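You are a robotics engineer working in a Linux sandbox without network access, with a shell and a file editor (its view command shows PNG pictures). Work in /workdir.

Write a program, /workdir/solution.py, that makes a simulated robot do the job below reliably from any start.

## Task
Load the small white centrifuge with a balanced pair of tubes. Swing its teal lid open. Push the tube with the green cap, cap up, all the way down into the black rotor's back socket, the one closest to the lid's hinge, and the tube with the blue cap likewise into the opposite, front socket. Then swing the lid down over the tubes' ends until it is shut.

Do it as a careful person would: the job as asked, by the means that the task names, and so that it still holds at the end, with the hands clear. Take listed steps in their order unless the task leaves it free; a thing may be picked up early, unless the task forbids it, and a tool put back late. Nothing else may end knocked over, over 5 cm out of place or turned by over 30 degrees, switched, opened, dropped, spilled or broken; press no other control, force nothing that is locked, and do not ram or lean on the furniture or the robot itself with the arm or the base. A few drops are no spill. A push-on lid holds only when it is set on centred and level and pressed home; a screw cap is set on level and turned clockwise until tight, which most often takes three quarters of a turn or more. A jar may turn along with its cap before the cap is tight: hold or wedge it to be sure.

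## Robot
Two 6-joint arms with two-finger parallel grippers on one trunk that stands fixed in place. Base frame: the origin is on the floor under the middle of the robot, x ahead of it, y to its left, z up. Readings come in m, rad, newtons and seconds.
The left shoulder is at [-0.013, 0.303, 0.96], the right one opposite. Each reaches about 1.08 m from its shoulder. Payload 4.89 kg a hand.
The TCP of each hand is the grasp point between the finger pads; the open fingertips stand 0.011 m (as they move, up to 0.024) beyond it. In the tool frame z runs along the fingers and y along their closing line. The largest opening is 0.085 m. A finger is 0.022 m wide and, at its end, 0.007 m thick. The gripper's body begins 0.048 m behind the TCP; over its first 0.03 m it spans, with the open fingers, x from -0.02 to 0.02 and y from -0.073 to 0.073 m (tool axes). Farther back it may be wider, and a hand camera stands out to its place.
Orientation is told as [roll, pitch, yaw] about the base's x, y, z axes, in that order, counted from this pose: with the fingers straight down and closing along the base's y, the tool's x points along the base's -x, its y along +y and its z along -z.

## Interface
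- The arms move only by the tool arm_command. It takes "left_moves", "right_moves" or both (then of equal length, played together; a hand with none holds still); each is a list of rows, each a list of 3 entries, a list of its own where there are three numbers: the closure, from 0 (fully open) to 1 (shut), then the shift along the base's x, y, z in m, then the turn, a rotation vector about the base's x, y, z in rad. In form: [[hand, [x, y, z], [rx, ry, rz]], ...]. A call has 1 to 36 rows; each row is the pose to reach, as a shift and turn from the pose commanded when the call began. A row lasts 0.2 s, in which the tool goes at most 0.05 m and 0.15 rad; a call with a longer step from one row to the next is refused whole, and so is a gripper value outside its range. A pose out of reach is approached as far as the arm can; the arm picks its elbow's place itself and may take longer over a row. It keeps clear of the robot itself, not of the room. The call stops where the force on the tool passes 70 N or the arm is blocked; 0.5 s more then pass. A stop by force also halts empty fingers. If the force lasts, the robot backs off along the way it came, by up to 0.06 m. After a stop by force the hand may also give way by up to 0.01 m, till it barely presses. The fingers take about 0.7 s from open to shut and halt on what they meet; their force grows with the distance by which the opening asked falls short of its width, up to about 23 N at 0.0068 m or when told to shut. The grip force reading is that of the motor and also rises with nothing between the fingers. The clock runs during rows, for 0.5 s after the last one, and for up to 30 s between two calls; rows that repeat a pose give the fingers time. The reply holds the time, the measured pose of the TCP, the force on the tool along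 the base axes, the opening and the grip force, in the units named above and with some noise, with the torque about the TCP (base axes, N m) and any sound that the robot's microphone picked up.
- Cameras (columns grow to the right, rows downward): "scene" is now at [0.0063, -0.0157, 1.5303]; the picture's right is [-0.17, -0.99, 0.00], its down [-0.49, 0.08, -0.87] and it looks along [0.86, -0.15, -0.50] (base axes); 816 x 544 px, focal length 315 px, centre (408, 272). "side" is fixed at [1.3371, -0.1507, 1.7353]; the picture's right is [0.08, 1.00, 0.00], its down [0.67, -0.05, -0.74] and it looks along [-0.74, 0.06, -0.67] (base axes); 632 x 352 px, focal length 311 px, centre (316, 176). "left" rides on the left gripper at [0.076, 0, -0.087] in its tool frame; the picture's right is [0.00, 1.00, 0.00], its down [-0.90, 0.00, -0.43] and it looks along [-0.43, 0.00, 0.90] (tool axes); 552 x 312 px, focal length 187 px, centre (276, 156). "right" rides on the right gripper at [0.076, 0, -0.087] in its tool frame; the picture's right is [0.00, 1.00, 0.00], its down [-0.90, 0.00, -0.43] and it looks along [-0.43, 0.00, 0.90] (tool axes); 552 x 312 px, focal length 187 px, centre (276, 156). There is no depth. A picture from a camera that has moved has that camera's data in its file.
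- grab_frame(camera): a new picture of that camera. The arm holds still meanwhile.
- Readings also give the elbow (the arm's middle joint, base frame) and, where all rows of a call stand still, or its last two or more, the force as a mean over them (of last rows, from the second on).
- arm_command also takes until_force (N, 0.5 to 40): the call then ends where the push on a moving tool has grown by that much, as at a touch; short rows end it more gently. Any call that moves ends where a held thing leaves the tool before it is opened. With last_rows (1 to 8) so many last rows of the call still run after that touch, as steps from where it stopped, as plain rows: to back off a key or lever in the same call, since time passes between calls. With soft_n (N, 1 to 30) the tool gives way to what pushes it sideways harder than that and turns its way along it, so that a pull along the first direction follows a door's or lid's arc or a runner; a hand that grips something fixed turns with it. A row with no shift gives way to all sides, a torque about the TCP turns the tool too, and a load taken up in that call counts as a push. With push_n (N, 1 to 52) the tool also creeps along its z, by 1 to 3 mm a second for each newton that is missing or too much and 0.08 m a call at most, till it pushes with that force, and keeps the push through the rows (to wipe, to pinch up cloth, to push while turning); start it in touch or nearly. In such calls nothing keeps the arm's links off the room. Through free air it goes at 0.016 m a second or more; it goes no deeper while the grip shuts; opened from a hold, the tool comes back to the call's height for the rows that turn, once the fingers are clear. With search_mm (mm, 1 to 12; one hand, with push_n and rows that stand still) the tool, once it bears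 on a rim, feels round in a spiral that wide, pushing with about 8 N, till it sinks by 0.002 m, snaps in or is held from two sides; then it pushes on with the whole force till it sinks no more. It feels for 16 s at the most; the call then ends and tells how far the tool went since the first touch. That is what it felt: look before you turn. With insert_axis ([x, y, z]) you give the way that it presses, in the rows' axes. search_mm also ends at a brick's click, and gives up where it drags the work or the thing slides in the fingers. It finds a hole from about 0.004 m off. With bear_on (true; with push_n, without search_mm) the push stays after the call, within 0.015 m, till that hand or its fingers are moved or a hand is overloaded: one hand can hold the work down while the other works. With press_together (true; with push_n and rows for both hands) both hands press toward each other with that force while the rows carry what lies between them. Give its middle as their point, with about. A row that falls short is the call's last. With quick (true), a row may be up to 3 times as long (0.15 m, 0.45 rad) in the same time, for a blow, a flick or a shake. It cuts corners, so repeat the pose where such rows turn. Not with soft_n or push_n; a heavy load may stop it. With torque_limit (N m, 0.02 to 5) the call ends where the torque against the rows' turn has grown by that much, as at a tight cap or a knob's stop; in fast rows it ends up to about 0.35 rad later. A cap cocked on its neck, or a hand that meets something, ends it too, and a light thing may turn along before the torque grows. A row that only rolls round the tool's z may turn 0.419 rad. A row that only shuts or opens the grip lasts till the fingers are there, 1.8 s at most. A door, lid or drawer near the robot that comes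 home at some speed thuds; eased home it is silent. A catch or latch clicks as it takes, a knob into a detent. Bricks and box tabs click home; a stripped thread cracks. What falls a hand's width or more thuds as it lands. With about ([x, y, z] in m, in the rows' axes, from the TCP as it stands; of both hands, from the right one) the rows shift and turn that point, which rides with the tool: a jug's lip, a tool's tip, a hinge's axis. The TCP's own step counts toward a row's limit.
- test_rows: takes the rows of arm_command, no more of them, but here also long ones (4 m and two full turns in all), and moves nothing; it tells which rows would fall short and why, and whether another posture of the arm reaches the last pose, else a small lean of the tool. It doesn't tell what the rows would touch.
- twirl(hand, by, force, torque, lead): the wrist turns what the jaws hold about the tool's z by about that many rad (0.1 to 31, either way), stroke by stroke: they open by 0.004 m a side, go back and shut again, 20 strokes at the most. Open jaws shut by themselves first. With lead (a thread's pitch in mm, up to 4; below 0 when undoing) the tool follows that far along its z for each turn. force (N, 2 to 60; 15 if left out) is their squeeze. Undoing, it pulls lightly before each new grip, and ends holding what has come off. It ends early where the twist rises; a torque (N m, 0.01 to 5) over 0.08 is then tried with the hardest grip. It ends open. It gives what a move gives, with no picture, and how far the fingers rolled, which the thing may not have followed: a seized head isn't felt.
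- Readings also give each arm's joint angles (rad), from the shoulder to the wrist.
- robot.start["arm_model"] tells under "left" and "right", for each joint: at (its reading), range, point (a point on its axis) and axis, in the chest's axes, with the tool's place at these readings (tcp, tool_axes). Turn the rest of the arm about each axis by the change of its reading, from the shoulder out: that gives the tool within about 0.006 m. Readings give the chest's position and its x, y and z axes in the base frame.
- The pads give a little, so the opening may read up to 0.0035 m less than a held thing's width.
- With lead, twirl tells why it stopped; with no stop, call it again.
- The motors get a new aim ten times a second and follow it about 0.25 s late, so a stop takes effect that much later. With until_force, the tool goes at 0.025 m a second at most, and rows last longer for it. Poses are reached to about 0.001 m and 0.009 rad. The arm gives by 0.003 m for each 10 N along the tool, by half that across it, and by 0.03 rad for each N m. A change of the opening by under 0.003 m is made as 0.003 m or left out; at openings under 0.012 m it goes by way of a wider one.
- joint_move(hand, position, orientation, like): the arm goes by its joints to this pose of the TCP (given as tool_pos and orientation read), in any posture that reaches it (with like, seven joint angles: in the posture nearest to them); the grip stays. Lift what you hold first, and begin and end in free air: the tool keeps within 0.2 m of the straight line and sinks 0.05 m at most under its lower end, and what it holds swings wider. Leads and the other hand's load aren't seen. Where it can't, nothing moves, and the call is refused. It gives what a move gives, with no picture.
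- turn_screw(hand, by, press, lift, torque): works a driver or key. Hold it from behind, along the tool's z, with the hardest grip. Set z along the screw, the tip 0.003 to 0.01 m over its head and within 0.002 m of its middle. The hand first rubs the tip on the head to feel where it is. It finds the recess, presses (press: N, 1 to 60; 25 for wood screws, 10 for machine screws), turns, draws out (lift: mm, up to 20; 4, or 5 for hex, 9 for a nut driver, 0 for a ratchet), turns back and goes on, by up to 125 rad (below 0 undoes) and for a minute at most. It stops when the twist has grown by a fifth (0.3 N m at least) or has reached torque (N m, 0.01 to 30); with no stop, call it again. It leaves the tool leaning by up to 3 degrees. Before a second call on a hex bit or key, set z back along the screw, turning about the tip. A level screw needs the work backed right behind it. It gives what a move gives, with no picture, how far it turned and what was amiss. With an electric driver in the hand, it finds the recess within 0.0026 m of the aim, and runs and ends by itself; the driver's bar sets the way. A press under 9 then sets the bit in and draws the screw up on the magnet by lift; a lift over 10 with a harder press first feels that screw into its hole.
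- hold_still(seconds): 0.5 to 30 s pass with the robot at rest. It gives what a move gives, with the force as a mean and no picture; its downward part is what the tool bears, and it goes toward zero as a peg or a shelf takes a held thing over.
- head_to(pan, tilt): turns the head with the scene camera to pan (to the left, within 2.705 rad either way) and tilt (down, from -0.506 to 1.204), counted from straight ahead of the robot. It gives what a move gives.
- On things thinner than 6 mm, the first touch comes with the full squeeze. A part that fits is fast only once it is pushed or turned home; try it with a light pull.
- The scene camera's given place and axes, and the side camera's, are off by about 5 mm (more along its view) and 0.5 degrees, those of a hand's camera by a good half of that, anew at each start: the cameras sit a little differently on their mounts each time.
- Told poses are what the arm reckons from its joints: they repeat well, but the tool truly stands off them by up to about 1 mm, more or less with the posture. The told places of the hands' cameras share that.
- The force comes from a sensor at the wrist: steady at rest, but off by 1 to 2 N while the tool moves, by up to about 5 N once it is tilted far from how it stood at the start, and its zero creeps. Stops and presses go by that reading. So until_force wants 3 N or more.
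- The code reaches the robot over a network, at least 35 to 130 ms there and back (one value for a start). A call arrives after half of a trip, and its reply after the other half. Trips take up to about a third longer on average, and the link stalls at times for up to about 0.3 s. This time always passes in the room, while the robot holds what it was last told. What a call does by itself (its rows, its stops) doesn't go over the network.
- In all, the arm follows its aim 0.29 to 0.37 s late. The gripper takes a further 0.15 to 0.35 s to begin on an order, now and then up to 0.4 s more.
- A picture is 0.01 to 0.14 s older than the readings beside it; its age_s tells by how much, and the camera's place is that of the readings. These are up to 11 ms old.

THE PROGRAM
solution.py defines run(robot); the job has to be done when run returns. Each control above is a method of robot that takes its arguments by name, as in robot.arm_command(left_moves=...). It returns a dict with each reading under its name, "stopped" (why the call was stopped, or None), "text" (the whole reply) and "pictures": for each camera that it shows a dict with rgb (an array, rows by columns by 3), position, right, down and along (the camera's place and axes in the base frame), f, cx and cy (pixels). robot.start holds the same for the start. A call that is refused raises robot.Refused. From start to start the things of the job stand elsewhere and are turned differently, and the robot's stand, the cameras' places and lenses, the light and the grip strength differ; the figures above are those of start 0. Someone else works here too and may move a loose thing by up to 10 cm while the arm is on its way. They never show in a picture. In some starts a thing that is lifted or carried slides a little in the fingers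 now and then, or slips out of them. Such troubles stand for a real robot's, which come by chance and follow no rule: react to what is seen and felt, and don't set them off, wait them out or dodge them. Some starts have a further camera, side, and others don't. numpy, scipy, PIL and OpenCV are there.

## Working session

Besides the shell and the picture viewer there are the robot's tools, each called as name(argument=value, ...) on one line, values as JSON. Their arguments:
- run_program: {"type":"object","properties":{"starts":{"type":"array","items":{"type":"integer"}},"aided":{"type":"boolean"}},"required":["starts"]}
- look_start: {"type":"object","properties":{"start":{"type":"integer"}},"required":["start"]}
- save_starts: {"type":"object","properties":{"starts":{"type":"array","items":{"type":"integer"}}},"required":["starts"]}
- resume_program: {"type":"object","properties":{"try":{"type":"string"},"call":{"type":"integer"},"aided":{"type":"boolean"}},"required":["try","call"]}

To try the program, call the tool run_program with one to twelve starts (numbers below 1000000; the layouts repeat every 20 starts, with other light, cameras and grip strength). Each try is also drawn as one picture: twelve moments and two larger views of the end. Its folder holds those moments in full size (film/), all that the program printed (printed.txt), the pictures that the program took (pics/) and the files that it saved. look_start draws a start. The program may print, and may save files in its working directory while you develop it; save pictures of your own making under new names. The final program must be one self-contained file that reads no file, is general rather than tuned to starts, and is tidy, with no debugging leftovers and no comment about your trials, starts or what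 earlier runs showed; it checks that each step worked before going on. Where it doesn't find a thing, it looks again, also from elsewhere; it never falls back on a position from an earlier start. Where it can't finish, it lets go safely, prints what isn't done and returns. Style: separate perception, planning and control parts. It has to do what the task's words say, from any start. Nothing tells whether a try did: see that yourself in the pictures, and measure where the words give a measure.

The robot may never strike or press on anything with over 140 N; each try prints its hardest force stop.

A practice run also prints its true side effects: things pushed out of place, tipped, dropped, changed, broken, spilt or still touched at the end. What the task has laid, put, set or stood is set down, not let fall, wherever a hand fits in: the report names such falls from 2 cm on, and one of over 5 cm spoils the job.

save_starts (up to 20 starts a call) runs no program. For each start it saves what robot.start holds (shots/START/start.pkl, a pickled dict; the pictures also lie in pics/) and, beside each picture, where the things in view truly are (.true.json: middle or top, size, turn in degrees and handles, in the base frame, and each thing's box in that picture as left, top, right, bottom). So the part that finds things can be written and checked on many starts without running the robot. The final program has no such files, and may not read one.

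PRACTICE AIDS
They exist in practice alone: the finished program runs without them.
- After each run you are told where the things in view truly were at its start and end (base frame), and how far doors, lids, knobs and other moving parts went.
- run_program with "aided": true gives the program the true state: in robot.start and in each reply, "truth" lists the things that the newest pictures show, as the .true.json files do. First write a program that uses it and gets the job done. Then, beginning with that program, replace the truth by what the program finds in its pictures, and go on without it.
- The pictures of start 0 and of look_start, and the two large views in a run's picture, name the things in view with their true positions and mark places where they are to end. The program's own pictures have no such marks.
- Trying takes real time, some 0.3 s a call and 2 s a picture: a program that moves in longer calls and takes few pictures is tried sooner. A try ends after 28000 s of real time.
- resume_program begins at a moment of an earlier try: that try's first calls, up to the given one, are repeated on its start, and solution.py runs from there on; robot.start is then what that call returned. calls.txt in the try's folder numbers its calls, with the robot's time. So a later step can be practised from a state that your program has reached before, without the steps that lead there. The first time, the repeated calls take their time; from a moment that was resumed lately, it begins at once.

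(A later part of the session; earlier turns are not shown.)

```bash
cd /workdir/dev; cat -n p3_ctrl.py
```

```text
     1	# ======================================================================================
     2	# Control
     3	# ======================================================================================
     4	
     5	class Slipped(Exception):
     6	    """The tube has left the jaws."""
     7	
     8	
     9	class Arm:
    10	    """One arm with its gripper and its camera."""
    11	
    12	    def __init__(self, robot, hand):
    13	        self.robot, self.hand = robot, hand
    14	        self.readings = robot.start
    15	        self.chain = Chain(robot.start, hand)
    16	        self.camera = Camera(robot.start["pictures"][hand])
    17	        self.closure = float(np.clip(1 - self.gap / JAW_SPAN, 0, 1))
    18	        self.holds_tube = False
    19	
    20	    @property
    21	    def pose(self):
    22	        rotation = Rotation.from_euler("xyz", self.readings[f"{self.hand}_orientation"]).as_matrix()
    23	        return Pose(np.array(self.readings[f"{self.hand}_tool_pos"]), rotation @ FINGERS_DOWN)
    24	
    25	    @property
    26	    def force(self):
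    27	        return np.array(self.readings[f"{self.hand}_force"])
    28	
    29	    @property
    30	    def gap(self):
    31	        return self.readings[f"{self.hand}_gripper_width"]
    32	
    33	    def play(self, origin, poses, **options):
    34	        """Send poses as rows that count from an origin. Returns why the arm stopped, or None."""
    35	        for first in range(0, len(poses), 36):
    36	            batch = poses[first:first + 36]
    37	            rows = [[self.closure, (pose.position - origin.position).tolist(),
    38	                     turn_between(origin.rotation, pose.rotation).tolist()] for pose in batch]
    39	            self.readings = self.robot.arm_command(**{f"{self.hand}_moves": rows}, **options)
    40	            if self.holds_tube and self.gap < 1.4 * TUBE_RADIUS:
    41	                self.holds_tube = False
    42	                raise Slipped
    43	            if self.readings["stopped"]:
    44	                return self.readings["stopped"]
    45	            origin = batch[-1]
    46	        return None
    47	
    48	    def steps(self, goals, stride):
    49	        poses = [self.pose]
    50	        for goal in goals:
    51	            poses += way_between(poses[-1], goal, stride)
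    52	        return poses[1:] + poses[-1:]
    53	
    54	    def move(self, *goals, stride=0.045):
    55	        """Go through free air by way of some poses."""
    56	        for _ in range(2):
    57	            stopped = self.play(self.pose, self.steps(goals, stride))
    58	            miss = np.linalg.norm(self.pose.position - goals[-1].position)
    59	            if miss < 0.01:
    60	                return
    61	            if stopped or miss > 0.05:
    62	                break
    63	            goals = goals[-1:]
    64	        raise Unfinished(f"the {self.hand} arm didn't get where it was sent ({stopped})")
    65	
    66	    def feel(self, *goals, force):
    67	        """Go slowly by way of some poses, until something pushes back. Returns whether it did."""
    68	        return bool(self.play(self.pose, self.steps(goals, 0.005), until_force=force))
    69	
    70	    def drive_jaws(self, closure):
    71	        self.closure = float(np.clip(closure, 0, 1))
    72	        self.play(self.pose, [self.pose] * 2)
    73	
    74	    def open(self, gap):
    75	        self.holds_tube = False
    76	        self.drive_jaws(1 - gap / JAW_SPAN)
    77	
    78	    def close(self):
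    79	        self.drive_jaws(1)
    80	
    81	    def look(self):
    82	        picture = self.robot.grab_frame(camera=self.hand)["pictures"][self.hand]
    83	        return View(picture, self.camera, self.gap)
    84	
    85	    def look_from(self, *goals):
    86	        self.move(*goals)
    87	        return self.look()
    88	
    89	
    90	class Job:
    91	    """The steps of the job, each with its check."""
    92	
    93	    def __init__(self, robot):
    94	        self.robot = robot
    95	        self.head = Camera(robot.start["pictures"]["scene"])
    96	        self.arm = self.scene = self.plan = None
    97	        self.free_spots = []
    98	        self.fruitless_looks = 0
    99	        self.pushed = set()
   100	        self.is_open = self.is_shut = False
   101	
   102	    def do(self):
   103	        self.find_centrifuge()
   104	        self.open_lid()
   105	        self.load_tubes()
   106	        self.shut_lid()
   107	        self.let_go()
   108	
   109	    def left_to_do(self):
   110	        steps = [] if self.is_open else ["open the lid"]
   111	        steps += [f"load the {colour} tube" for colour in CAPS if not self.is_loaded(colour)]
   112	        return steps + ([] if self.is_shut else ["shut the lid"])
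   113	
   114	    def let_go(self):
   115	        """Set down what the hand holds, open it and take it clear."""
   116	        if self.arm is None:
   117	            return
   118	        with suppress(Slipped):
   119	            if self.arm.holds_tube:
   120	                self.arm.feel(self.arm.pose.shifted(-0.35 * Z), force=4)
   121	        self.arm.open(max(self.arm.gap, self.plan.handle_gap() + 0.01 * (self.arm.gap > 0.014)))
   122	        clear = self.arm.pose.backed(0.04)
   123	        self.arm.feel(clear, force=15)
   124	        self.arm.move(self.arm.chain.eased(clear.raised_to(self.plan.travel_height + 0.05)))
   125	
   126	    def head_view(self, pan, tilt):
   127	        self.robot.head_to(pan=float(pan), tilt=float(tilt))
   128	        return View(self.robot.grab_frame(camera="scene")["pictures"]["scene"], self.head)
   129	
   130	    def look_round(self, poses):
   131	        views = [self.arm.look_from(*self.plan.route(self.arm.pose, poses[0]))]
   132	        return views + [self.arm.look_from(pose) for pose in poses[1:]]
   133	
   134	    # ---- the centrifuge and its lid
   135	
   136	    def overviews(self, arms):
   137	        """Wide views, each taken when it is asked for: by the head, then by the hands."""
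   138	        yield View(self.robot.start["pictures"]["scene"], self.head)
   139	        for arm in arms:
   140	            arm.move(arm.chain.parking())
   141	        for pan, tilt in ((0, 0.65), (-0.5, 0.65), (0.5, 0.65)):
   142	            yield self.head_view(pan, tilt)
   143	        for arm in arms:
   144	            view = arm.look_from(arm.chain.overlook())
   145	            arm.move(arm.chain.parking())
   146	            yield view
   147	
   148	    def find_centrifuge(self):
   149	        """Spot the centrifuge, choose the arm on its side, and measure the lid from close by."""
   150	        right, left = arms = Arm(self.robot, "right"), Arm(self.robot, "left")
   151	        hinge = next((pose for pose in map(spot_lid, self.overviews(arms)) if pose is not None), None)
   152	        if hinge is None:
   153	            raise Unfinished("the centrifuge wasn't found")
   154	        worker, idler = (right, left) if hinge[1] < 0 else (left, right)
   155	        idler.move(idler.chain.parking())
   156	        self.arm, self.scene = worker, Scene(hinge)
   157	        self.plan = Planner(worker.chain, self.scene)
   158	        for rise in (0, 0.03, 0.06):
   159	            views = [self.arm.look_from(pose.shifted(rise * Z)) for pose in self.plan.handle_lookouts()]
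   160	            found = fit_shut_lid(views, hinge)
   161	            if found:
   162	                found.calibrate(self.arm.camera)
   163	                self.scene = self.plan.scene = Scene(found.pose)
   164	                return
   165	        raise Unfinished("the lid's handle wasn't found")
   166	
   167	    def holds_bar(self):
   168	        return 0.006 < self.arm.gap < 0.014
   169	
   170	    def take_handle(self):
   171	        grip = self.plan.handle_grip(self.scene.lid)
   172	        self.arm.open(self.plan.handle_gap())
   173	        self.arm.move(grip.backed(0.09), grip.backed(0.04))
   174	        self.arm.feel(grip, force=8)
   175	        self.arm.close()
   176	        return self.holds_bar()
   177	
   178	    def leave_handle(self):
   179	        self.arm.open(self.plan.handle_gap())
   180	        self.arm.move(self.arm.pose.backed(0.09), stride=0.02)
   181	
   182	    def swing_by(self, change):
   183	        """Lead the held handle along a piece of its arc, and give way to any pull across the arc."""
   184	        angle = self.scene.lid
   185	        along = unit(self.scene.bar(angle + 1e-3) - self.scene.bar(angle))
   186	        across = self.arm.force - along * (self.arm.force @ along)
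   187	        give = 0.0002 * max(np.linalg.norm(across) - 4, 0) * unit(across + 1e-9)
   188	        poses = [self.plan.handle_grip(angle + change * share).shifted(give * share)
   189	                 for share in (1 / 3, 2 / 3, 1)]
   190	        stopped = self.arm.play(self.plan.handle_grip(angle), poses)
   191	        self.scene.lid += change
   192	        return not stopped and self.holds_bar()
   193	
   194	    def swing_to(self, goal):
   195	        """Swing the held lid, in short pieces near the catch. Returns whether the grip lasted."""
   196	        while abs(goal - self.scene.lid) > 1e-4:
   197	            piece = deg(2.5) if self.scene.lid < deg(7) else deg(7)
   198	            if not self.swing_by(np.clip(goal - self.scene.lid, -piece, piece)):
   199	                return False
   200	        return True
   201	
   202	    def press_home(self):
   203	        """Ease the lid down through its catch until it bears on the housing."""
   204	        while self.arm.force[2] < 55 and self.scene.lid > -deg(5):
   205	            if self.plan.angle_at(self.arm.pose) < deg(0.8) and self.arm.force[2] > 10:
   206	                return
   207	            if not self.swing_by(-deg(0.7)):
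   208	                return
   209	
   210	    def check_lid(self):
   211	        """Look at how far the lid stands open. The hand's own reckoning is kept where the two agree."""
   212	        scene = self.scene
   213	        scene.lid = max(scene.lid, 0)
   214	        views = [self.arm.look_from(pose) for pose in self.plan.lid_lookouts()]
   215	        seen = lid_angle(views, scene.hinge, scene.lid)
   216	        if seen is None:
   217	            self.arm.move(self.plan.gate(self.arm.pose.rotation))
   218	            seen = lid_angle([self.head_view(np.arctan2(*scene.hinge[1::-1]), 0.5)], scene.hinge, scene.lid)
   219	        if seen is None:
   220	            raise Unfinished("the lid can't be seen")
   221	        if abs(seen - scene.lid) > deg(2):
   222	            scene.lid = max(seen, 0)
   223	        return seen
   224	
   225	    def open_lid(self):
   226	        goal = self.plan.widest_swing()
   227	        for _ in range(4):
   228	            if self.take_handle():
   229	                self.swing_to(goal)
   230	                self.scene.lid = self.plan.angle_at(self.arm.pose)
   231	            self.leave_handle()
   232	            if self.check_lid() > goal - deg(5):
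   233	                self.is_open = True
   234	                self.arm.move(self.plan.gate(self.plan.tilted(deg(30))))
   235	                return
   236	        raise Unfinished("the lid doesn't stay open")
   237	
   238	    def shut_lid(self):
   239	        level = self.plan.handle_grip(self.scene.lid).rotation
   240	        self.arm.move(self.plan.gate(self.arm.pose.rotation), self.plan.gate(level))
   241	        self.check_lid()
   242	        for _ in range(4):
   243	            if self.take_handle():
   244	                if self.swing_to(min(self.scene.lid, deg(2))):
   245	                    self.press_home()
   246	                self.scene.lid = self.plan.angle_at(self.arm.pose)
   247	            self.leave_handle()
   248	            if self.check_lid() < deg(0.8):
   249	                self.is_shut = True
   250	                return
   251	        raise Unfinished("the lid doesn't shut")
   252	
   253	    # ---- finding the rotor and the tubes
   254	
   255	    def tube_in(self, views, colour, least_merit, within):
   256	        """The likeliest tube of a colour that some close views show at a place that passes a test."""
   257	        scene = self.scene
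   258	        caps = locate_caps(views, colour, scene.level(BENCH_TOP), scene.level(0.09))
   259	        fits = [fit_tube(views, colour, cap, scene.floor(cap)) for cap in caps
   260	                if within(cap) and scene.could_be_cap(cap, doubt=0.003)]
   261	        fits = [(tube, merit) for tube, merit in fits if merit > least_merit and scene.could_be_cap(tube.cap)]
   262	        return max(fits, key=lambda pair: pair[1])[0] if fits else None
   263	
   264	    def inspect_rotor(self):
   265	        """See how the rotor is turned, and which tubes are in or on the housing."""
   266	        scene = self.scene
   267	        self.arm.open(JAW_SPAN)
   268	        for attempt in range(3):
   269	            views = self.look_round(self.plan.rotor_lookouts(self.fruitless_looks + attempt))
   270	            found = fit_rotor(views, scene.rotor)
   271	            if found:
   272	                found.calibrate(self.arm.camera)
   273	                scene.rotor = found.pose
   274	                tubes = {colour: self.tube_in(views, colour, 0.7, lambda cap: scene.off_centre(cap) < 0.22)
   275	                         for colour in CAPS}
   276	                scene.in_bowl = {colour: tube for colour, tube in tubes.items() if tube}
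   277	                return
   278	        raise Unfinished("the rotor's sockets weren't found")
   279	
   280	    def search_bench(self, colour):
   281	        """Look over the bench from more and more places, and closely at whatever may be the tube."""
   282	        scene, views, checked = self.scene, [], []
   283	        self.arm.open(JAW_SPAN)
   284	        for pose in self.plan.bench_lookouts(self.fruitless_looks):
   285	            views += self.look_round([pose])
   286	            if len(views) < 2:
   287	                continue
   288	            for cap in locate_caps(views, colour, scene.level(BENCH_TOP), scene.level(-0.08)):
   289	                if not scene.could_be_cap(cap, doubt=0.008) or scene.off_centre(cap) < BOWL_RADIUS:
   290	                    continue
   291	                if any(np.linalg.norm(cap - old) < 0.015 for old in checked):
   292	                    continue
   293	                checked.append(cap)
   294	                close = self.look_round(self.plan.close_lookouts(cap))
   295	                tube = self.tube_in(close, colour, 1.0, lambda point: np.linalg.norm(point - cap) < 0.13)
   296	                if tube:
   297	                    scene.rack = fit_rack(views[-1:] + close, scene.level(BENCH_TOP))
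   298	                    grid = scene.bench_grid()
   299	                    room = free_room(views, grid)
   300	                    self.free_spots = grid.reshape(-1, 3)[np.argsort(-room.ravel())[:400:20]]
   301	                    return tube
   302	        return None
   303	
   304	    # ---- handling the tubes
   305	
   306	    def hover(self, pose, tube):
   307	        """Bring the hand over a pose, just above anything that may stand round a tube."""
   308	        over = self.arm.chain.eased(pose.raised_to(self.scene.floor(tube.cap) + 0.14))
   309	        self.arm.move(*self.plan.route(self.arm.pose, over))
   310	
   311	    def pick(self, grip, colour):
   312	        """Take a tube, after a last look from close by. Returns the grip as made, or None."""
   313	        arm = self.arm
   314	        arm.open(grip.gap)
   315	        self.hover(grip.approach, grip.tube)
   316	        if not arm.feel(grip.approach, force=6):
   317	            if not self.is_still_there(grip.tube, colour):
   318	                return None
   319	            arm.feel(grip.pose, force=5 if grip.tube.upright else 10)
   320	        if np.linalg.norm(arm.pose.position - grip.pose.position) < 0.007:
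   321	            arm.close()
   322	            arm.holds_tube = abs(arm.gap - 0.02) < 0.005
   323	        if not arm.holds_tube:
   324	            self.plan.failed_grips.append(grip)
   325	            self.release(grip.gap)
   326	            return None
   327	        self.plan.failed_grips.clear()
   328	        self.scene.vacated.append(grip.tube.cap)
   329	        return Grip(grip.tube, arm.pose, grip.gap, grip.slant)
   330	
   331	    def nudge(self, tube, colour):
   332	        """Shove or roll a tube out of a tight place with the shut fingertips."""
   333	        arm = self.arm
   334	        nudge = self.plan.nudge_for(tube) if tube.lies else None
   335	        if nudge is None:
   336	            raise Unfinished(f"the {colour} tube lies where the hand can't take it")
   337	        start, stroke = nudge
   338	        arm.close()
   339	        self.hover(start, tube)
   340	        arm.feel(start, force=4)
   341	        if arm.pose.position[2] < start.position[2] + 0.008:
   342	            arm.feel(arm.pose.shifted(stroke - 0.001 * Z), force=8)
   343	        arm.move(arm.pose.shifted(0.05 * Z), stride=0.012)
   344	        self.plan.failed_grips.clear()
   345	
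   346	    def is_still_there(self, tube, colour):
   347	        """Someone may have moved a tube on the bench since it was seen."""
   348	        if colour in self.scene.in_bowl:
   349	            return True
   350	        seen, support = refit_tube([self.arm.look()], colour, tube, hold_height=True)
   351	        return support > 0.3 and np.linalg.norm(seen.cap - tube.cap) < 0.006
   352	
   353	    def release(self, gap):
   354	        self.arm.open(gap)
   355	        self.arm.move(self.arm.pose.shifted(0.05 * Z), stride=0.012)
   356	
   357	    def insert(self, grip, colour):
   358	        """Carry the held tube over and lower it into its socket, trying round about if it meets the rim."""
   359	        arm, scene = self.arm, self.scene
   360	        seated = grip.moved(scene.seat(colour), 0, scene.yaw).pose
   361	        above = (SOCKET_DEPTH + 0.02) * Z
   362	        arm.move(*self.plan.route(arm.pose, seated.shifted(above)))
   363	        for offset in RIM_SEARCH:
   364	            aim = seated.shifted(offset)
   365	            if offset.any():
   366	                arm.move(arm.pose.shifted(0.01 * Z), aim.raised_to(arm.pose.position[2] + 0.01), stride=0.01)
   367	            arm.feel(aim.shifted(-0.012 * Z), force=6)
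   368	            if arm.pose.position[2] - seated.position[2] < SOCKET_DEPTH - 0.012:
   369	                return True
   370	        return False
   371	
   372	    def push_home(self, colour):
   373	        """Push the held tube to the bottom of its socket, and turn the rotor back if it has spun."""
   374	        arm, scene = self.arm, self.scene
   375	        arm.feel(arm.pose.shifted(-0.04 * Z), force=15)
   376	        self.pushed.add(colour)
   377	        if abs(scene.rotor[3] - scene.yaw) > deg(8):
   378	            start = arm.pose.shifted(0.002 * Z)
   379	            arm.feel(*(start.shifted(scene.seat(colour, spin) - scene.seat(colour))
   380	                       for spin in np.linspace(scene.rotor[3], scene.yaw, 6)), force=8)
   381	
   382	    def set_down(self, grip):
   383	        """Put the held tube on a free spot of the bench."""
   384	        arm = self.arm
   385	        goal = next(filter(None, (self.plan.put_down(grip, spot) for spot in self.free_spots)), None)
   386	        if goal is None:
   387	            raise Unfinished("there is no room on the bench to set a tube down")
   388	        arm.move(*self.plan.route(arm.pose, goal.pose.shifted(0.04 * Z)))
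   389	        arm.feel(goal.pose.shifted(-0.015 * Z), force=4)
   390	
   391	    def advance(self, tube, colour):
   392	        """Bring a tube one step on: into its socket, or from a fall toward standing upright."""
   393	        in_socket = self.scene.in_socket(colour, SOCKET_DEPTH)
   394	        tilt = self.plan.socket_tilt(colour)
   395	        grip = self.plan.grip_for(tube, tilt)
   396	        if grip is None:
   397	            self.nudge(tube, colour)
   398	            return
   399	        grip = self.pick(grip, colour)
   400	        if grip is None:
   401	            return
   402	        if in_socket or (tube.upright and grip.slant == tilt and self.insert(grip, colour)):
   403	            self.push_home(colour)
   404	        else:
   405	            self.set_down(grip)
   406	        self.release(grip.gap)
   407	
   408	    def is_loaded(self, colour):
   409	        return colour in self.pushed and self.scene.in_socket(colour, 0.004)
   410	
   411	    def load_tubes(self):
   412	        """Look at the rotor and take the next step, until it shows both tubes pushed home."""
   413	        for _ in range(24):
   414	            self.inspect_rotor()
   415	            colour = next((colour for colour in CAPS if not self.is_loaded(colour)), None)
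   416	            if colour is None:
   417	                return
   418	            self.pushed.discard(colour)
   419	            tube = self.scene.in_bowl.get(colour) or self.search_bench(colour)
   420	            self.fruitless_looks = 0 if tube else self.fruitless_looks + 1
   421	            if self.fruitless_looks == 6:
   422	                raise Unfinished(f"the {colour} tube wasn't found")
   423	            if tube:
   424	                with suppress(Slipped):
   425	                    self.advance(tube, colour)
   426	        raise Unfinished("a tube can't be brought into its socket")
   427	
   428	
   429	def run(robot):
   430	    job = Job(robot)
   431	    try:
   432	        job.do()
   433	    except (Unfinished, robot.Refused) as trouble:
   434	        with suppress(Unfinished, robot.Refused):
   435	            job.let_go()
   436	        print(f"Stopped: {trouble}. Not done: {', '.join(job.left_to_do()) or 'nothing'}.")
```

```bash
cd /workdir/dev; cat -n p1_perc.py
```

```text
     1	# ======================================================================================
     2	# Perception
     3	# ======================================================================================
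     4	
     5	def tealness(r, g, b):
     6	    return (np.minimum(g, b + 0.06 * g) - r - 1.5 * np.maximum(b - g, 0)) / (g + 30)
     7	
     8	
     9	def greenness(r, g, b):
    10	    return np.minimum(g - r, 2 * (g - b)) / (g + 30)
    11	
    12	
    13	def blueness(r, g, b):
    14	    return (b - np.maximum(r, g)) / (b + 30)
    15	
    16	
    17	def yellowness(r, g, b):
    18	    return (np.minimum(r, g) - b - 2 * np.maximum(r - g - 0.15 * r, 0)) / (r + 30) - 0.27
    19	
    20	
    21	def brightness(r, g, b):
    22	    return (r + g + b) / 765
    23	
    24	
    25	def darkness(r, g, b):
    26	    return -brightness(r, g, b)
    27	
    28	
    29	def full_colour(r, g, b):
    30	    return np.dstack([r, g, b]) / 255
    31	
    32	
    33	CAP_SHADES = {"green": greenness, "blue": blueness}
    34	ROOM_TINT = np.array([1.0, 1.0, 0.93])
    35	
    36	
    37	class Camera:
    38	    """A camera's faults: its colour cast, and how it sits off its told place (a shift and a turn)."""
    39	
    40	    def __init__(self, wide_picture):
    41	        colours = cv2.GaussianBlur(np.asarray(wide_picture["rgb"], np.float32), (0, 0), 1.5).reshape(-1, 3)
    42	        colours = colours[np.abs(colours.mean(axis=1) - 110) < 90]
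    43	        self.gains = ROOM_TINT / np.median(colours / (colours[:, 1:2] + 1e-3), axis=0)
    44	        self.error = np.zeros(6)
    45	        self.certainty = np.diag(1 / np.array([0.003, 0.003, 0.004, 0.006, 0.006, 0.006]) ** 2)
    46	
    47	    def balanced(self, rgb):
    48	        """A picture without the cast. A burnt-out channel counts as the pixel's brightest."""
    49	        even = (rgb * self.gains).astype(np.float32)
    50	        return np.where(rgb > 250, even.max(axis=2, keepdims=True), even)
    51	
    52	
    53	class View:
    54	    """A picture with its camera. A hand camera has fingers in its way."""
    55	
    56	    def __init__(self, picture, camera, jaw_gap=None):
    57	        self.rgb = camera.balanced(np.asarray(picture["rgb"]))
    58	        self.told_position = np.asarray(picture["position"], float)
    59	        self.told_axes = np.array([picture[key] for key in ("right", "down", "along")], float)
    60	        self.focal = picture["f"]
    61	        self.centre = np.array([picture["cx"], picture["cy"]]) - 0.5
    62	        self.camera = camera
    63	        self.jaw_gap = jaw_gap
    64	        self.shades = {}
    65	
    66	    def stance(self, error=None):
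    67	        """The camera's true place and axes."""
    68	        error = self.camera.error if error is None else error
    69	        return self.told_position + error[:3] @ self.told_axes, turn(error[3:]) @ self.told_axes
    70	
    71	    def depth(self, points):
    72	        position, axes = self.stance()
    73	        return (points - position) @ axes[2]
    74	
    75	    def project(self, points, error=None):
    76	        position, axes = self.stance(error)
    77	        local = (points - position) @ axes.T
    78	        return self.centre + self.focal * local[..., :2] / np.maximum(local[..., 2:], 1e-3)
    79	
    80	    def rays(self, pixels):
    81	        flat = (np.asarray(pixels, float) - self.centre) / self.focal
    82	        return flat @ self.stance()[1][:2] + self.stance()[1][2]
    83	
    84	    def on_level(self, pixels, height):
    85	        position, rays = self.stance()[0], self.rays(pixels)
    86	        return position + rays * (height - position[2]) / np.minimum(rays[..., 2:], -1e-3)
    87	
    88	    def shows(self, pixels):
    89	        """Which pixels lie in the picture and clear of the fingers."""
    90	        size = np.array(self.rgb.shape[1::-1])
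    91	        inside = np.all((pixels > 3) & (pixels < size - 4), axis=-1)
    92	        if self.jaw_gap is None:
    93	            return inside
    94	        across, down = np.moveaxis((pixels - self.centre) / self.focal, -1, 0)
    95	        between = (np.abs(across) < 4 * self.jaw_gap - 0.04) & (down < 0.6)
    96	        return inside & ((down < 0.06 + 0.6 * self.jaw_gap) | between)
    97	
    98	    def shade(self, rule):
    99	        if rule not in self.shades:
   100	            smooth = cv2.GaussianBlur(self.rgb, (0, 0), 0.8)
   101	            self.shades[rule] = rule(*np.moveaxis(smooth, -1, 0)).astype(np.float32)
   102	        return self.shades[rule]
   103	
   104	    def sample(self, rule, pixels):
   105	        grid = np.asarray(pixels, np.float32).reshape(len(pixels), -1, 2)
   106	        values = cv2.remap(self.shade(rule), grid, None, cv2.INTER_LINEAR,
   107	                           borderMode=cv2.BORDER_REPLICATE)
   108	        return values.reshape(np.shape(pixels)[:-1] + values.shape[2:])
   109	
   110	    def contrast(self, pixels, step):
   111	        """How much the colour changes between a step before and a step behind some pixels."""
   112	        change = self.sample(full_colour, pixels + step) - self.sample(full_colour, pixels - step)
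   113	        return np.linalg.norm(change, axis=-1)
   114	
   115	    def patches(self, rule, level):
   116	        """Outlines of the patches where a shade is above a level."""
   117	        mask = (self.shade(rule) > level).astype(np.uint8)
   118	        mask = cv2.morphologyEx(mask, cv2.MORPH_OPEN, np.ones((3, 3), np.uint8))
   119	        outlines = cv2.findContours(mask, cv2.RETR_EXTERNAL, cv2.CHAIN_APPROX_NONE)[0]
   120	        return [outline[:, 0].astype(np.float32) for outline in outlines if len(outline) > 10]
   121	
   122	
   123	@dataclass
   124	class Body:
   125	    """A convex body. At its outline the colour changes, and its own shade, if it has one, drops."""
   126	    points: np.ndarray
   127	    rule: callable
   128	    spacing: float
   129	    noise: float
   130	
   131	    def marks(self, view, pose):
   132	        """Model points on the outline, and the outward direction at each in the picture."""
   133	        ahead = self.points[view.depth(place(self.points, pose)) > 0.03]
   134	        if len(ahead) < 8:
   135	            return np.zeros((0, 3)), np.zeros((0, 2))
   136	        pixels = view.project(place(ahead, pose))
   137	        hull = cv2.convexHull(pixels.astype(np.float32), returnPoints=False)[:, 0]
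   138	        hull = np.append(hull, hull[0])
   139	        sides = np.diff(pixels[hull], axis=0)
   140	        along = np.append(0, np.cumsum(np.linalg.norm(sides, axis=1)))
   141	        steps = np.linspace(0, along[-1], int(np.clip(along[-1] / self.spacing, 16, 600)), False)
   142	        points = np.column_stack([np.interp(steps, along, ahead[hull, i]) for i in range(3)])
   143	        sides = unit(sides[np.searchsorted(along, steps, "right") - 1])
   144	        return points, np.column_stack([sides[:, 1], -sides[:, 0]])
   145	
   146	    def response(self, view, pixels, normals, depths):
   147	        if self.rule is None:
   148	            return view.contrast(pixels, normals)
   149	        inside, outside = (np.clip(view.sample(self.rule, pixels + side * 2 * normals), 0, 0.2)
   150	                           for side in (-1, 1))
   151	        return view.contrast(pixels, normals) * np.clip((inside - outside) / 0.08, 0, 1)
   152	
   153	
   154	@dataclass
   155	class Bars:
   156	    """Thin straight bars whose shade drops at both their sides."""
   157	    ends: np.ndarray
   158	    half_width: float
   159	    rule: callable
   160	    noise: float
   161	
   162	    def marks(self, view, pose):
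   163	        """Model points along the bars, and the direction across at each in the picture."""
   164	        points, ways = [], []
   165	        for start, end in self.ends:
   166	            count = int(np.linalg.norm(end - start) / 0.004) + 1
   167	            points.append(np.linspace(start, end, count))
   168	            ways.append(np.tile(0.001 * unit(end - start), (count, 1)))
   169	        points, ways = np.vstack(points), np.vstack(ways)
   170	        sides = view.project(place(points + ways, pose)) - view.project(place(points, pose))
   171	        sides = unit(sides + 1e-9)
   172	        return points, np.column_stack([sides[:, 1], -sides[:, 0]])
   173	
   174	    def response(self, view, pixels, normals, depths):
   175	        half = (self.half_width * view.focal / depths)[:, None, None]
   176	        drops = [view.sample(self.rule, pixels + side * (half - 1) * normals)
   177	                 - view.sample(self.rule, pixels + side * (half + 1) * normals) for side in (-1, 1)]
   178	        return np.sqrt(np.maximum(drops[0], 0) * np.maximum(drops[1], 0))
   179	
   180	
   181	def lid_model():
   182	    reach = [np.linspace(LID_FRONT + LID_ROUNDING, LID_BACK - LID_ROUNDING, 5),
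   183	             np.linspace(-1, 1, 5) * (LID_HALF_WIDTH - LID_ROUNDING),
   184	             np.array([-1, 1]) * (LID_HALF_THICKNESS - LID_ROUNDING)]
   185	    ball = unit(np.array([way for way in product((-1, 0, 1), repeat=3) if any(way)], float))
   186	    points = (np.array(list(product(*reach)))[:, None] + LID_ROUNDING * ball).reshape(-1, 3)
   187	    return Body(points, tealness, spacing=6, noise=6.0)
   188	
   189	
   190	def handle_model():
   191	    bar, half = -HANDLE_REACH, HANDLE_HALF_LENGTH
   192	    ends = [[[bar, 0.013 - half, 0], [bar, half - 0.013, 0]]]
   193	    ends += [[[bar + 0.012, side * half, 0], [bar + 0.024, side * half, 0]] for side in (-1, 1)]
   194	    return Bars(np.array(ends), HANDLE_RADIUS, darkness, noise=1.2)
   195	
   196	
   197	def rotor_model():
   198	    quarters = [turn(Z, k * np.pi / 2) for k in range(4)]
   199	    side = np.array([[1, -0.7, 0], [1, 0.7, 0]]) * RIM_HALF_SIDE
   200	    ends = [(side @ edge.T + SOCKET_ORBIT * X) @ socket.T for socket, edge in product(quarters, quarters)]
   201	    return Bars(np.array(ends), RIM_HALF_WIDTH, brightness, noise=2.0)
   202	
   203	
   204	def rack_model():
   205	    corners = np.array(list(product((-1, 1), (-1, 1), (0, 2))))
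   206	    return Body(np.vstack([corners * half for half in RACK_HALF_SIZES]), yellowness, spacing=5, noise=4.0)
   207	
   208	
   209	def cylinder(radius, low, high):
   210	    return np.vstack([radius * level_ring(24) + height * Z for height in (low, high)])
   211	
   212	
   213	LID, HANDLE, ROTOR, RACK = lid_model(), handle_model(), rotor_model(), rack_model()
   214	GLASS = Body(cylinder(TUBE_RADIUS, -CAP_TO_FOOT, 0), None, spacing=3, noise=5.0)
   215	CAPS = {colour: Body(cylinder(CAP_RADIUS, -CAP_HEIGHT / 2, CAP_HEIGHT / 2), shade, spacing=2, noise=2.0)
   216	        for colour, shade in CAP_SHADES.items()}
   217	
   218	
   219	def trace(part, view, pose, reach):
   220	    """Seek a part's edges within so many pixels of where a pose puts them."""
   221	    points, normals = part.marks(view, pose)
   222	    depths = view.depth(place(points, pose))
   223	    pixels = view.project(place(points, pose))
   224	    keep = view.shows(pixels) & (depths > 0.03)
   225	    points, normals, depths, pixels = points[keep], normals[keep], depths[keep], pixels[keep]
   226	    if not len(points):
   227	        return points, normals, pixels, np.zeros(0, bool)
   228	    offsets = np.arange(-reach, reach + 0.01, 0.25)
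   229	    lines = pixels[:, None] + offsets[:, None] * normals[:, None]
   230	    strength = part.response(view, lines, normals[:, None], depths)
   231	    best = np.argmax(strength * (1 - 0.3 * (offsets / reach) ** 2), axis=1)
   232	    found = lines[np.arange(len(best)), best]
   233	    return points, normals, found, (strength.max(axis=1) > 0.02) & view.shows(found)
   234	
   235	
   236	@dataclass
   237	class Fit:
   238	    pose: np.ndarray
   239	    support: list
   240	    mount_error: np.ndarray
   241	    mount_certainty: np.ndarray
   242	
   243	    def calibrate(self, camera):
   244	        camera.error, camera.certainty = self.mount_error, self.mount_certainty
   245	
   246	
   247	def fit(parts, views, guess, spread, reaches):
   248	    """Fit a model's pose and the camera's mount to views of one camera, coarse to fine.
   249	
   250	    The support tells for each part what share of its edges was found where the fit has them.
   251	    """
   252	    camera = views[0].camera
   253	    prior = np.r_[guess, camera.error]
   254	    certainty = block_diag(np.diag(1 / np.maximum(spread, 1e-6) ** 2), camera.certainty)
   255	    state = prior.copy()
   256	    for reach in reaches:
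   257	        camera.error = state[5:].copy()
   258	        traces = [(view, *trace(part, view, state[:5], reach)) for part, view in product(parts, views)]
   259	        owners = np.repeat(np.arange(len(traces)) // len(views), [len(t[1]) for t in traces])
   260	        seen = np.concatenate([t[4] for t in traces])
   261	        trust = seen / np.array([part.noise for part in parts])[owners] ** 2
   262	
   263	        def misses(at):
   264	            return np.concatenate([((view.project(place(points, at[:5]), at[5:]) - found) * normals).sum(1)
   265	                                   for view, points, normals, found, _ in traces])
   266	
   267	        for _ in range(4):
   268	            miss = misses(state)
   269	            slopes = np.column_stack([(misses(state + step) - miss) / 1e-5 for step in 1e-5 * np.eye(11)])
   270	            weights = trust / (1 + (miss / max(0.8, reach / 4)) ** 2)
   271	            normal = slopes.T @ (weights[:, None] * slopes) + certainty
   272	            state -= np.linalg.solve(normal, slopes.T @ (weights * miss) + certainty @ (state - prior))
   273	    camera.error = prior[5:]
   274	    hits = seen & (np.abs(misses(state)) < 1.5)
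   275	    support = [hits[owners == i].sum() / max(np.sum(owners == i), 12) for i in range(len(parts))]
   276	    return Fit(state[:5], support, state[5:], np.linalg.inv(np.linalg.inv(normal)[5:, 5:]))
   277	
   278	
   279	def spot_lid(view):
   280	    """Rough pose of the shut lid: the teal patch that is a level oblong of the lid's shape."""
   281	    eye = view.stance()[0]
   282	    length, width = LID_BACK - LID_FRONT, 2 * LID_HALF_WIDTH
   283	    best = None
   284	    for level in (0.05, 0.08, 0.11, 0.15):
   285	        for outline in view.patches(tealness, level):
   286	            if cv2.contourArea(outline) < 900 or view.rays(outline)[:, 2].max() > -0.1:
   287	                continue
   288	            flat = (view.on_level(outline, eye[2] - 1) - eye)[:, :2].astype(np.float32)
   289	            middle, sides, angle = cv2.minAreaRect(flat)
   290	            drop = np.sqrt(1.08 * length * width / np.prod(sides))
   291	            if max(sides) > 1.4 * min(sides) or cv2.contourArea(flat) < 0.75 * np.prod(sides):
   292	                continue
   293	            yaw = wrap(deg(angle), np.pi / 2)
   294	            hinge = eye + drop * np.array([*middle, -1]) - heading(yaw) * (LID_FRONT + LID_BACK) / 2
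   295	            if np.linalg.norm(hinge - eye) > 1.8:
   296	                continue
   297	            found = fit([LID], [view], np.r_[hinge, yaw, 0], np.array([0.1, 0.1, 0.1, 0.3, 0]), (8, 5, 3))
   298	            if found.support[0] > (best.support[0] if best else 0.6):
   299	                best = found
   300	    return best.pose if best else None
   301	
   302	
   303	def fit_shut_lid(views, guess):
   304	    """The shut lid, by its teal outline and then by its handle; None if the views don't show it."""
   305	    rough = fit([LID], views, guess, np.array([0.05, 0.05, 0.05, 0.1, 0]), (20, 12, 6))
   306	    found = fit([LID, HANDLE], views, rough.pose, np.array([0.05, 0.05, 0.05, 0.1, 0]), (8, 5, 3, 2))
   307	    return found if found.support[0] > 0.4 and found.support[1] > 0.6 else None
   308	
   309	
   310	def lid_angle(views, hinge, guess):
   311	    """How far the lid stands open; None if the views don't show it."""
   312	    best = None
   313	    for angle in [guess, *deg(np.arange(0, 96, 6))]:
   314	        found = fit([LID], views, np.r_[hinge[:4], angle], np.array([0, 0, 0, 0, 0.3]), (12, 6, 3))
   315	        if found.support[0] > (best.support[0] + 0.1 if best else 0.4):
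   316	            best = found
   317	    return best.pose[4] if best else None
   318	
   319	
   320	def fit_rotor(views, guess):
   321	    """The rotor, by the bright rims of its sockets; None if the views don't show it."""
   322	    rims = ROTOR.marks(views[0], guess)[0]
   323	    mouths = SOCKET_ORBIT * level_ring(4)
   324	
   325	    def contrast(pose):
   326	        return sum(np.median(view.sample(brightness, view.project(place(rims, pose))))
   327	                   - np.median(view.sample(brightness, view.project(place(mouths, pose))))
   328	                   for view in views)
   329	
   330	    shifts = (-0.005, 0, 0.005)
   331	    trials = [guess + [dx, dy, dz, spin, 0] for dx, dy, dz in product(shifts, repeat=3)
   332	              for spin in deg(np.arange(-45, 45, 3))]
   333	    found = fit([ROTOR], views, max(trials, key=contrast), np.array([0.02, 0.02, 0.02, 0.2, 0]), (4, 3, 2))
   334	    return found if found.support[0] > 0.6 else None
   335	
   336	
   337	def spot_caps(view, colour, low, high):
   338	    """Pixels of the patches that have a cap's colour, and its size at a height from low to high."""
   339	    spots = []
   340	    for level in (0.08, 0.13, 0.2):
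   341	        for outline in view.patches(CAP_SHADES[colour], level):
   342	            middle, sides, _ = cv2.minAreaRect(outline)
   343	            middle, sides = np.array(middle), np.array(sides) + 1
   344	            if view.rays(middle)[2] > -0.2 or any(np.linalg.norm(middle - spot) < 5 for spot in spots):
   345	                continue
   346	            small, large = (2 * CAP_RADIUS * view.focal / max(view.depth(view.on_level(middle, height)), 0.05)
   347	                            for height in (low, high))
   348	            slant = np.linalg.norm(view.rays(middle))
   349	            if max(sides) > 0.5 * small and max(sides) < 1.45 * large * slant + 2:
   350	                spots.append(middle)
   351	    return spots
   352	
   353	
   354	def cap_likeness(view, colour, points):
   355	    """How well a ball of a cap's size at each of some points stands out in a cap's colour, up to 1."""
   356	    pixels = view.project(points)
   357	    radii = CAP_RADIUS * view.focal / np.maximum(view.depth(points), 0.03)
   358	    ring = radii[:, None, None] * level_ring(12)[:, :2]
   359	    inner, outer = (np.clip(view.sample(CAP_SHADES[colour], pixels[:, None] + size * ring) / 0.16, 0, 1)
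   360	                    for size in (0.5, 1.8))
   361	    return (inner.mean(axis=1) - outer.mean(axis=1)) * view.shows(pixels)
   362	
   363	
   364	def locate_caps(views, colour, low, high):
   365	    """Points at which at least two views agree on something like a cap, the likeliest first."""
   366	    found = []
   367	    for view in views:
   368	        for spot in spot_caps(view, colour, low, high):
   369	            line = view.on_level(spot, np.arange(low, high, 0.002)[:, None])
   370	            likeness = np.sort([cap_likeness(other, colour, line) for other in views], axis=0)
   371	            best = np.argmax(likeness.sum(axis=0))
   372	            if likeness[-2, best] > 0.35:
   373	                found.append((likeness[:, best].sum(), line[best]))
   374	    caps = []
   375	    for _, point in sorted(found, key=lambda entry: -entry[0]):
   376	        if all(np.linalg.norm(point - cap) > 0.02 for cap in caps):
   377	            caps.append(point)
   378	    return caps
   379	
   380	
   381	def glass_likeness(views, cap, axes):
   382	    """How well the views have the two straight sides of a tube that runs from a cap along each axis."""
   383	    spine = cap - np.linspace(0.012, CAP_TO_FOOT - 0.003, 14)[:, None] * axes[:, None]
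   384	    total, count = 0, 6
   385	    for view in views:
   386	        across = unit(np.cross(axes, cap - view.stance()[0]) + 1e-9)[:, None]
   387	        out = unit(view.project(spine + 0.001 * across) - view.project(spine))
   388	        bare = (np.linalg.norm(view.project(spine) - view.project(cap), axis=-1)
   389	                > CAP_RADIUS * view.focal / view.depth(cap))
   390	        sides = []
   391	        for side in (-1, 1):
   392	            pixels = view.project(spine + side * TUBE_RADIUS * across)
   393	            edge = np.max([view.contrast(pixels + shift * out, out)
   394	                           - view.contrast(pixels + shift * out, out[..., ::-1] * [1, -1])
   395	                           for shift in (-1, 0, 1)], axis=0)
   396	            sides.append(np.clip(edge / 0.1, 0, 1) * view.shows(pixels))
   397	        total = total + (np.sqrt(sides[0] * sides[1]) * bare).sum(axis=1)
   398	        count = count + bare.sum(axis=1)
   399	    return total / count
   400	
   401	
   402	def unrest(height, axes):
   403	    """How far a tube with its cap so high above the floor is from lying level or resting on one end."""
   404	    rise = axes[..., 2]
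   405	    foot = height - CAP_TO_FOOT * rise - TUBE_RADIUS * np.sqrt(1 - np.minimum(rise ** 2, 1))
   406	    level = CAP_TO_FOOT * np.abs(rise) + 3 * max(height - 0.06, 0)
   407	    on_cap = 0.015 + max(height - 0.02, 0)
   408	    return np.maximum(-foot, np.minimum(np.minimum(foot, level), on_cap))
   409	
   410	
   411	def refit_tube(views, colour, tube, free_lean=False, hold_height=False):
   412	    """A tube fitted from a close guess, and what share of its cap's outline was found."""
   413	    spread = np.array([0.02, 0.02, 0.02 * (not hold_height), 0.3 * (not tube.upright), 0.3 * free_lean])
   414	    found = fit([CAPS[colour], GLASS], views, tube.pose, spread, (4, 3, 2))
   415	    axis = Z if tube.upright else place(Z, found.pose) - found.pose[:3]
   416	    return Tube(found.pose[:3], axis), found.support[0]
   417	
   418	
   419	def fit_tube(views, colour, cap, floor):
   420	    """A tube in any pose of rest, from a rough place of its cap, and the fit's merit from 0 to 2."""
   421	    cap = fit([CAPS[colour]], views, np.r_[cap, 0, 0], np.array([0.02, 0.02, 0.02, 0, 0]), (6, 4)).pose[:3]
   422	    axes = np.vstack([np.sin(lean) * level_ring(int(90 * np.sin(lean))) + np.cos(lean) * Z
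   423	                      for lean in deg(np.arange(12, 180, 6))])
   424	    scores = glass_likeness(views, cap, axes) - 12 * unrest(cap[2] - floor, axes)
   425	    trials = [refit_tube(views, colour, Tube(cap, Z))]
   426	    for _ in range(4):
   427	        axis = axes[np.argmax(scores)]
   428	        scores[axes @ axis > np.cos(deg(20))] = -np.inf
   429	        tube, support = refit_tube(views, colour, Tube(cap, axis), free_lean=True)
   430	        if tube.lean < deg(12):
   431	            continue
   432	        if abs(tube.axis[2]) < 0.2 and tube.cap[2] < floor + CAP_RADIUS + 0.005:
   433	            tube, support = refit_tube(views, colour, Tube(tube.cap, heading(tube.pose[3])))
   434	        trials.append((tube, support))
   435	
   436	    def merit(trial):
   437	        tube, support = trial
   438	        return (support + glass_likeness(views, tube.cap, tube.axis[None])[0]
   439	                - 12 * unrest(tube.cap[2] - floor, tube.axis) + 0.15 * tube.upright)
   440	
   441	    best = max(trials, key=merit)
   442	    return best[0], merit(best)
   443	
   444	
   445	def fit_rack(views, bench):
   446	    """Pose of the yellow rack; None if the views don't show it."""
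   447	    best = None
   448	    for view in views:
   449	        for outline in view.patches(yellowness, 0.08):
   450	            flat = view.on_level(outline, bench + 0.02)[:, :2].astype(np.float32)
   451	            middle, sides, angle = cv2.minAreaRect(flat)
   452	            if 0.12 < max(sides) < 0.25:
   453	                guess = np.r_[middle, bench, deg(angle if sides[0] > sides[1] else angle + 90), 0]
   454	                found = fit([RACK], views, guess, np.array([0.03, 0.03, 0.003, 0.3, 0]), (10, 6, 3))
   455	                if found.support[0] > (best.support[0] if best else 0.4):
   456	                    best = found
   457	    return best.pose if best else None
   458	
   459	
   460	def free_room(views, grid):
   461	    """For a grid of points on the bench, how far each is from anything but plain bench."""
   462	    seen, busy = np.zeros((2, *grid.shape[:2]), bool)
   463	    for view in views:
   464	        pixels = view.project(grid)
   465	        edges = np.hypot(*(view.contrast(pixels, step) for step in 1.5 * np.eye(2))) > 0.12
   466	        seen |= view.shows(pixels)
   467	        busy |= view.shows(pixels) & edges
   468	    plain = np.pad(seen & ~busy, 1).astype(np.uint8)
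   469	    return cv2.distanceTransform(plain, cv2.DIST_L2, 5)[1:-1, 1:-1] * np.linalg.norm(grid[0, 1] - grid[0, 0])
   470	
   471	
```

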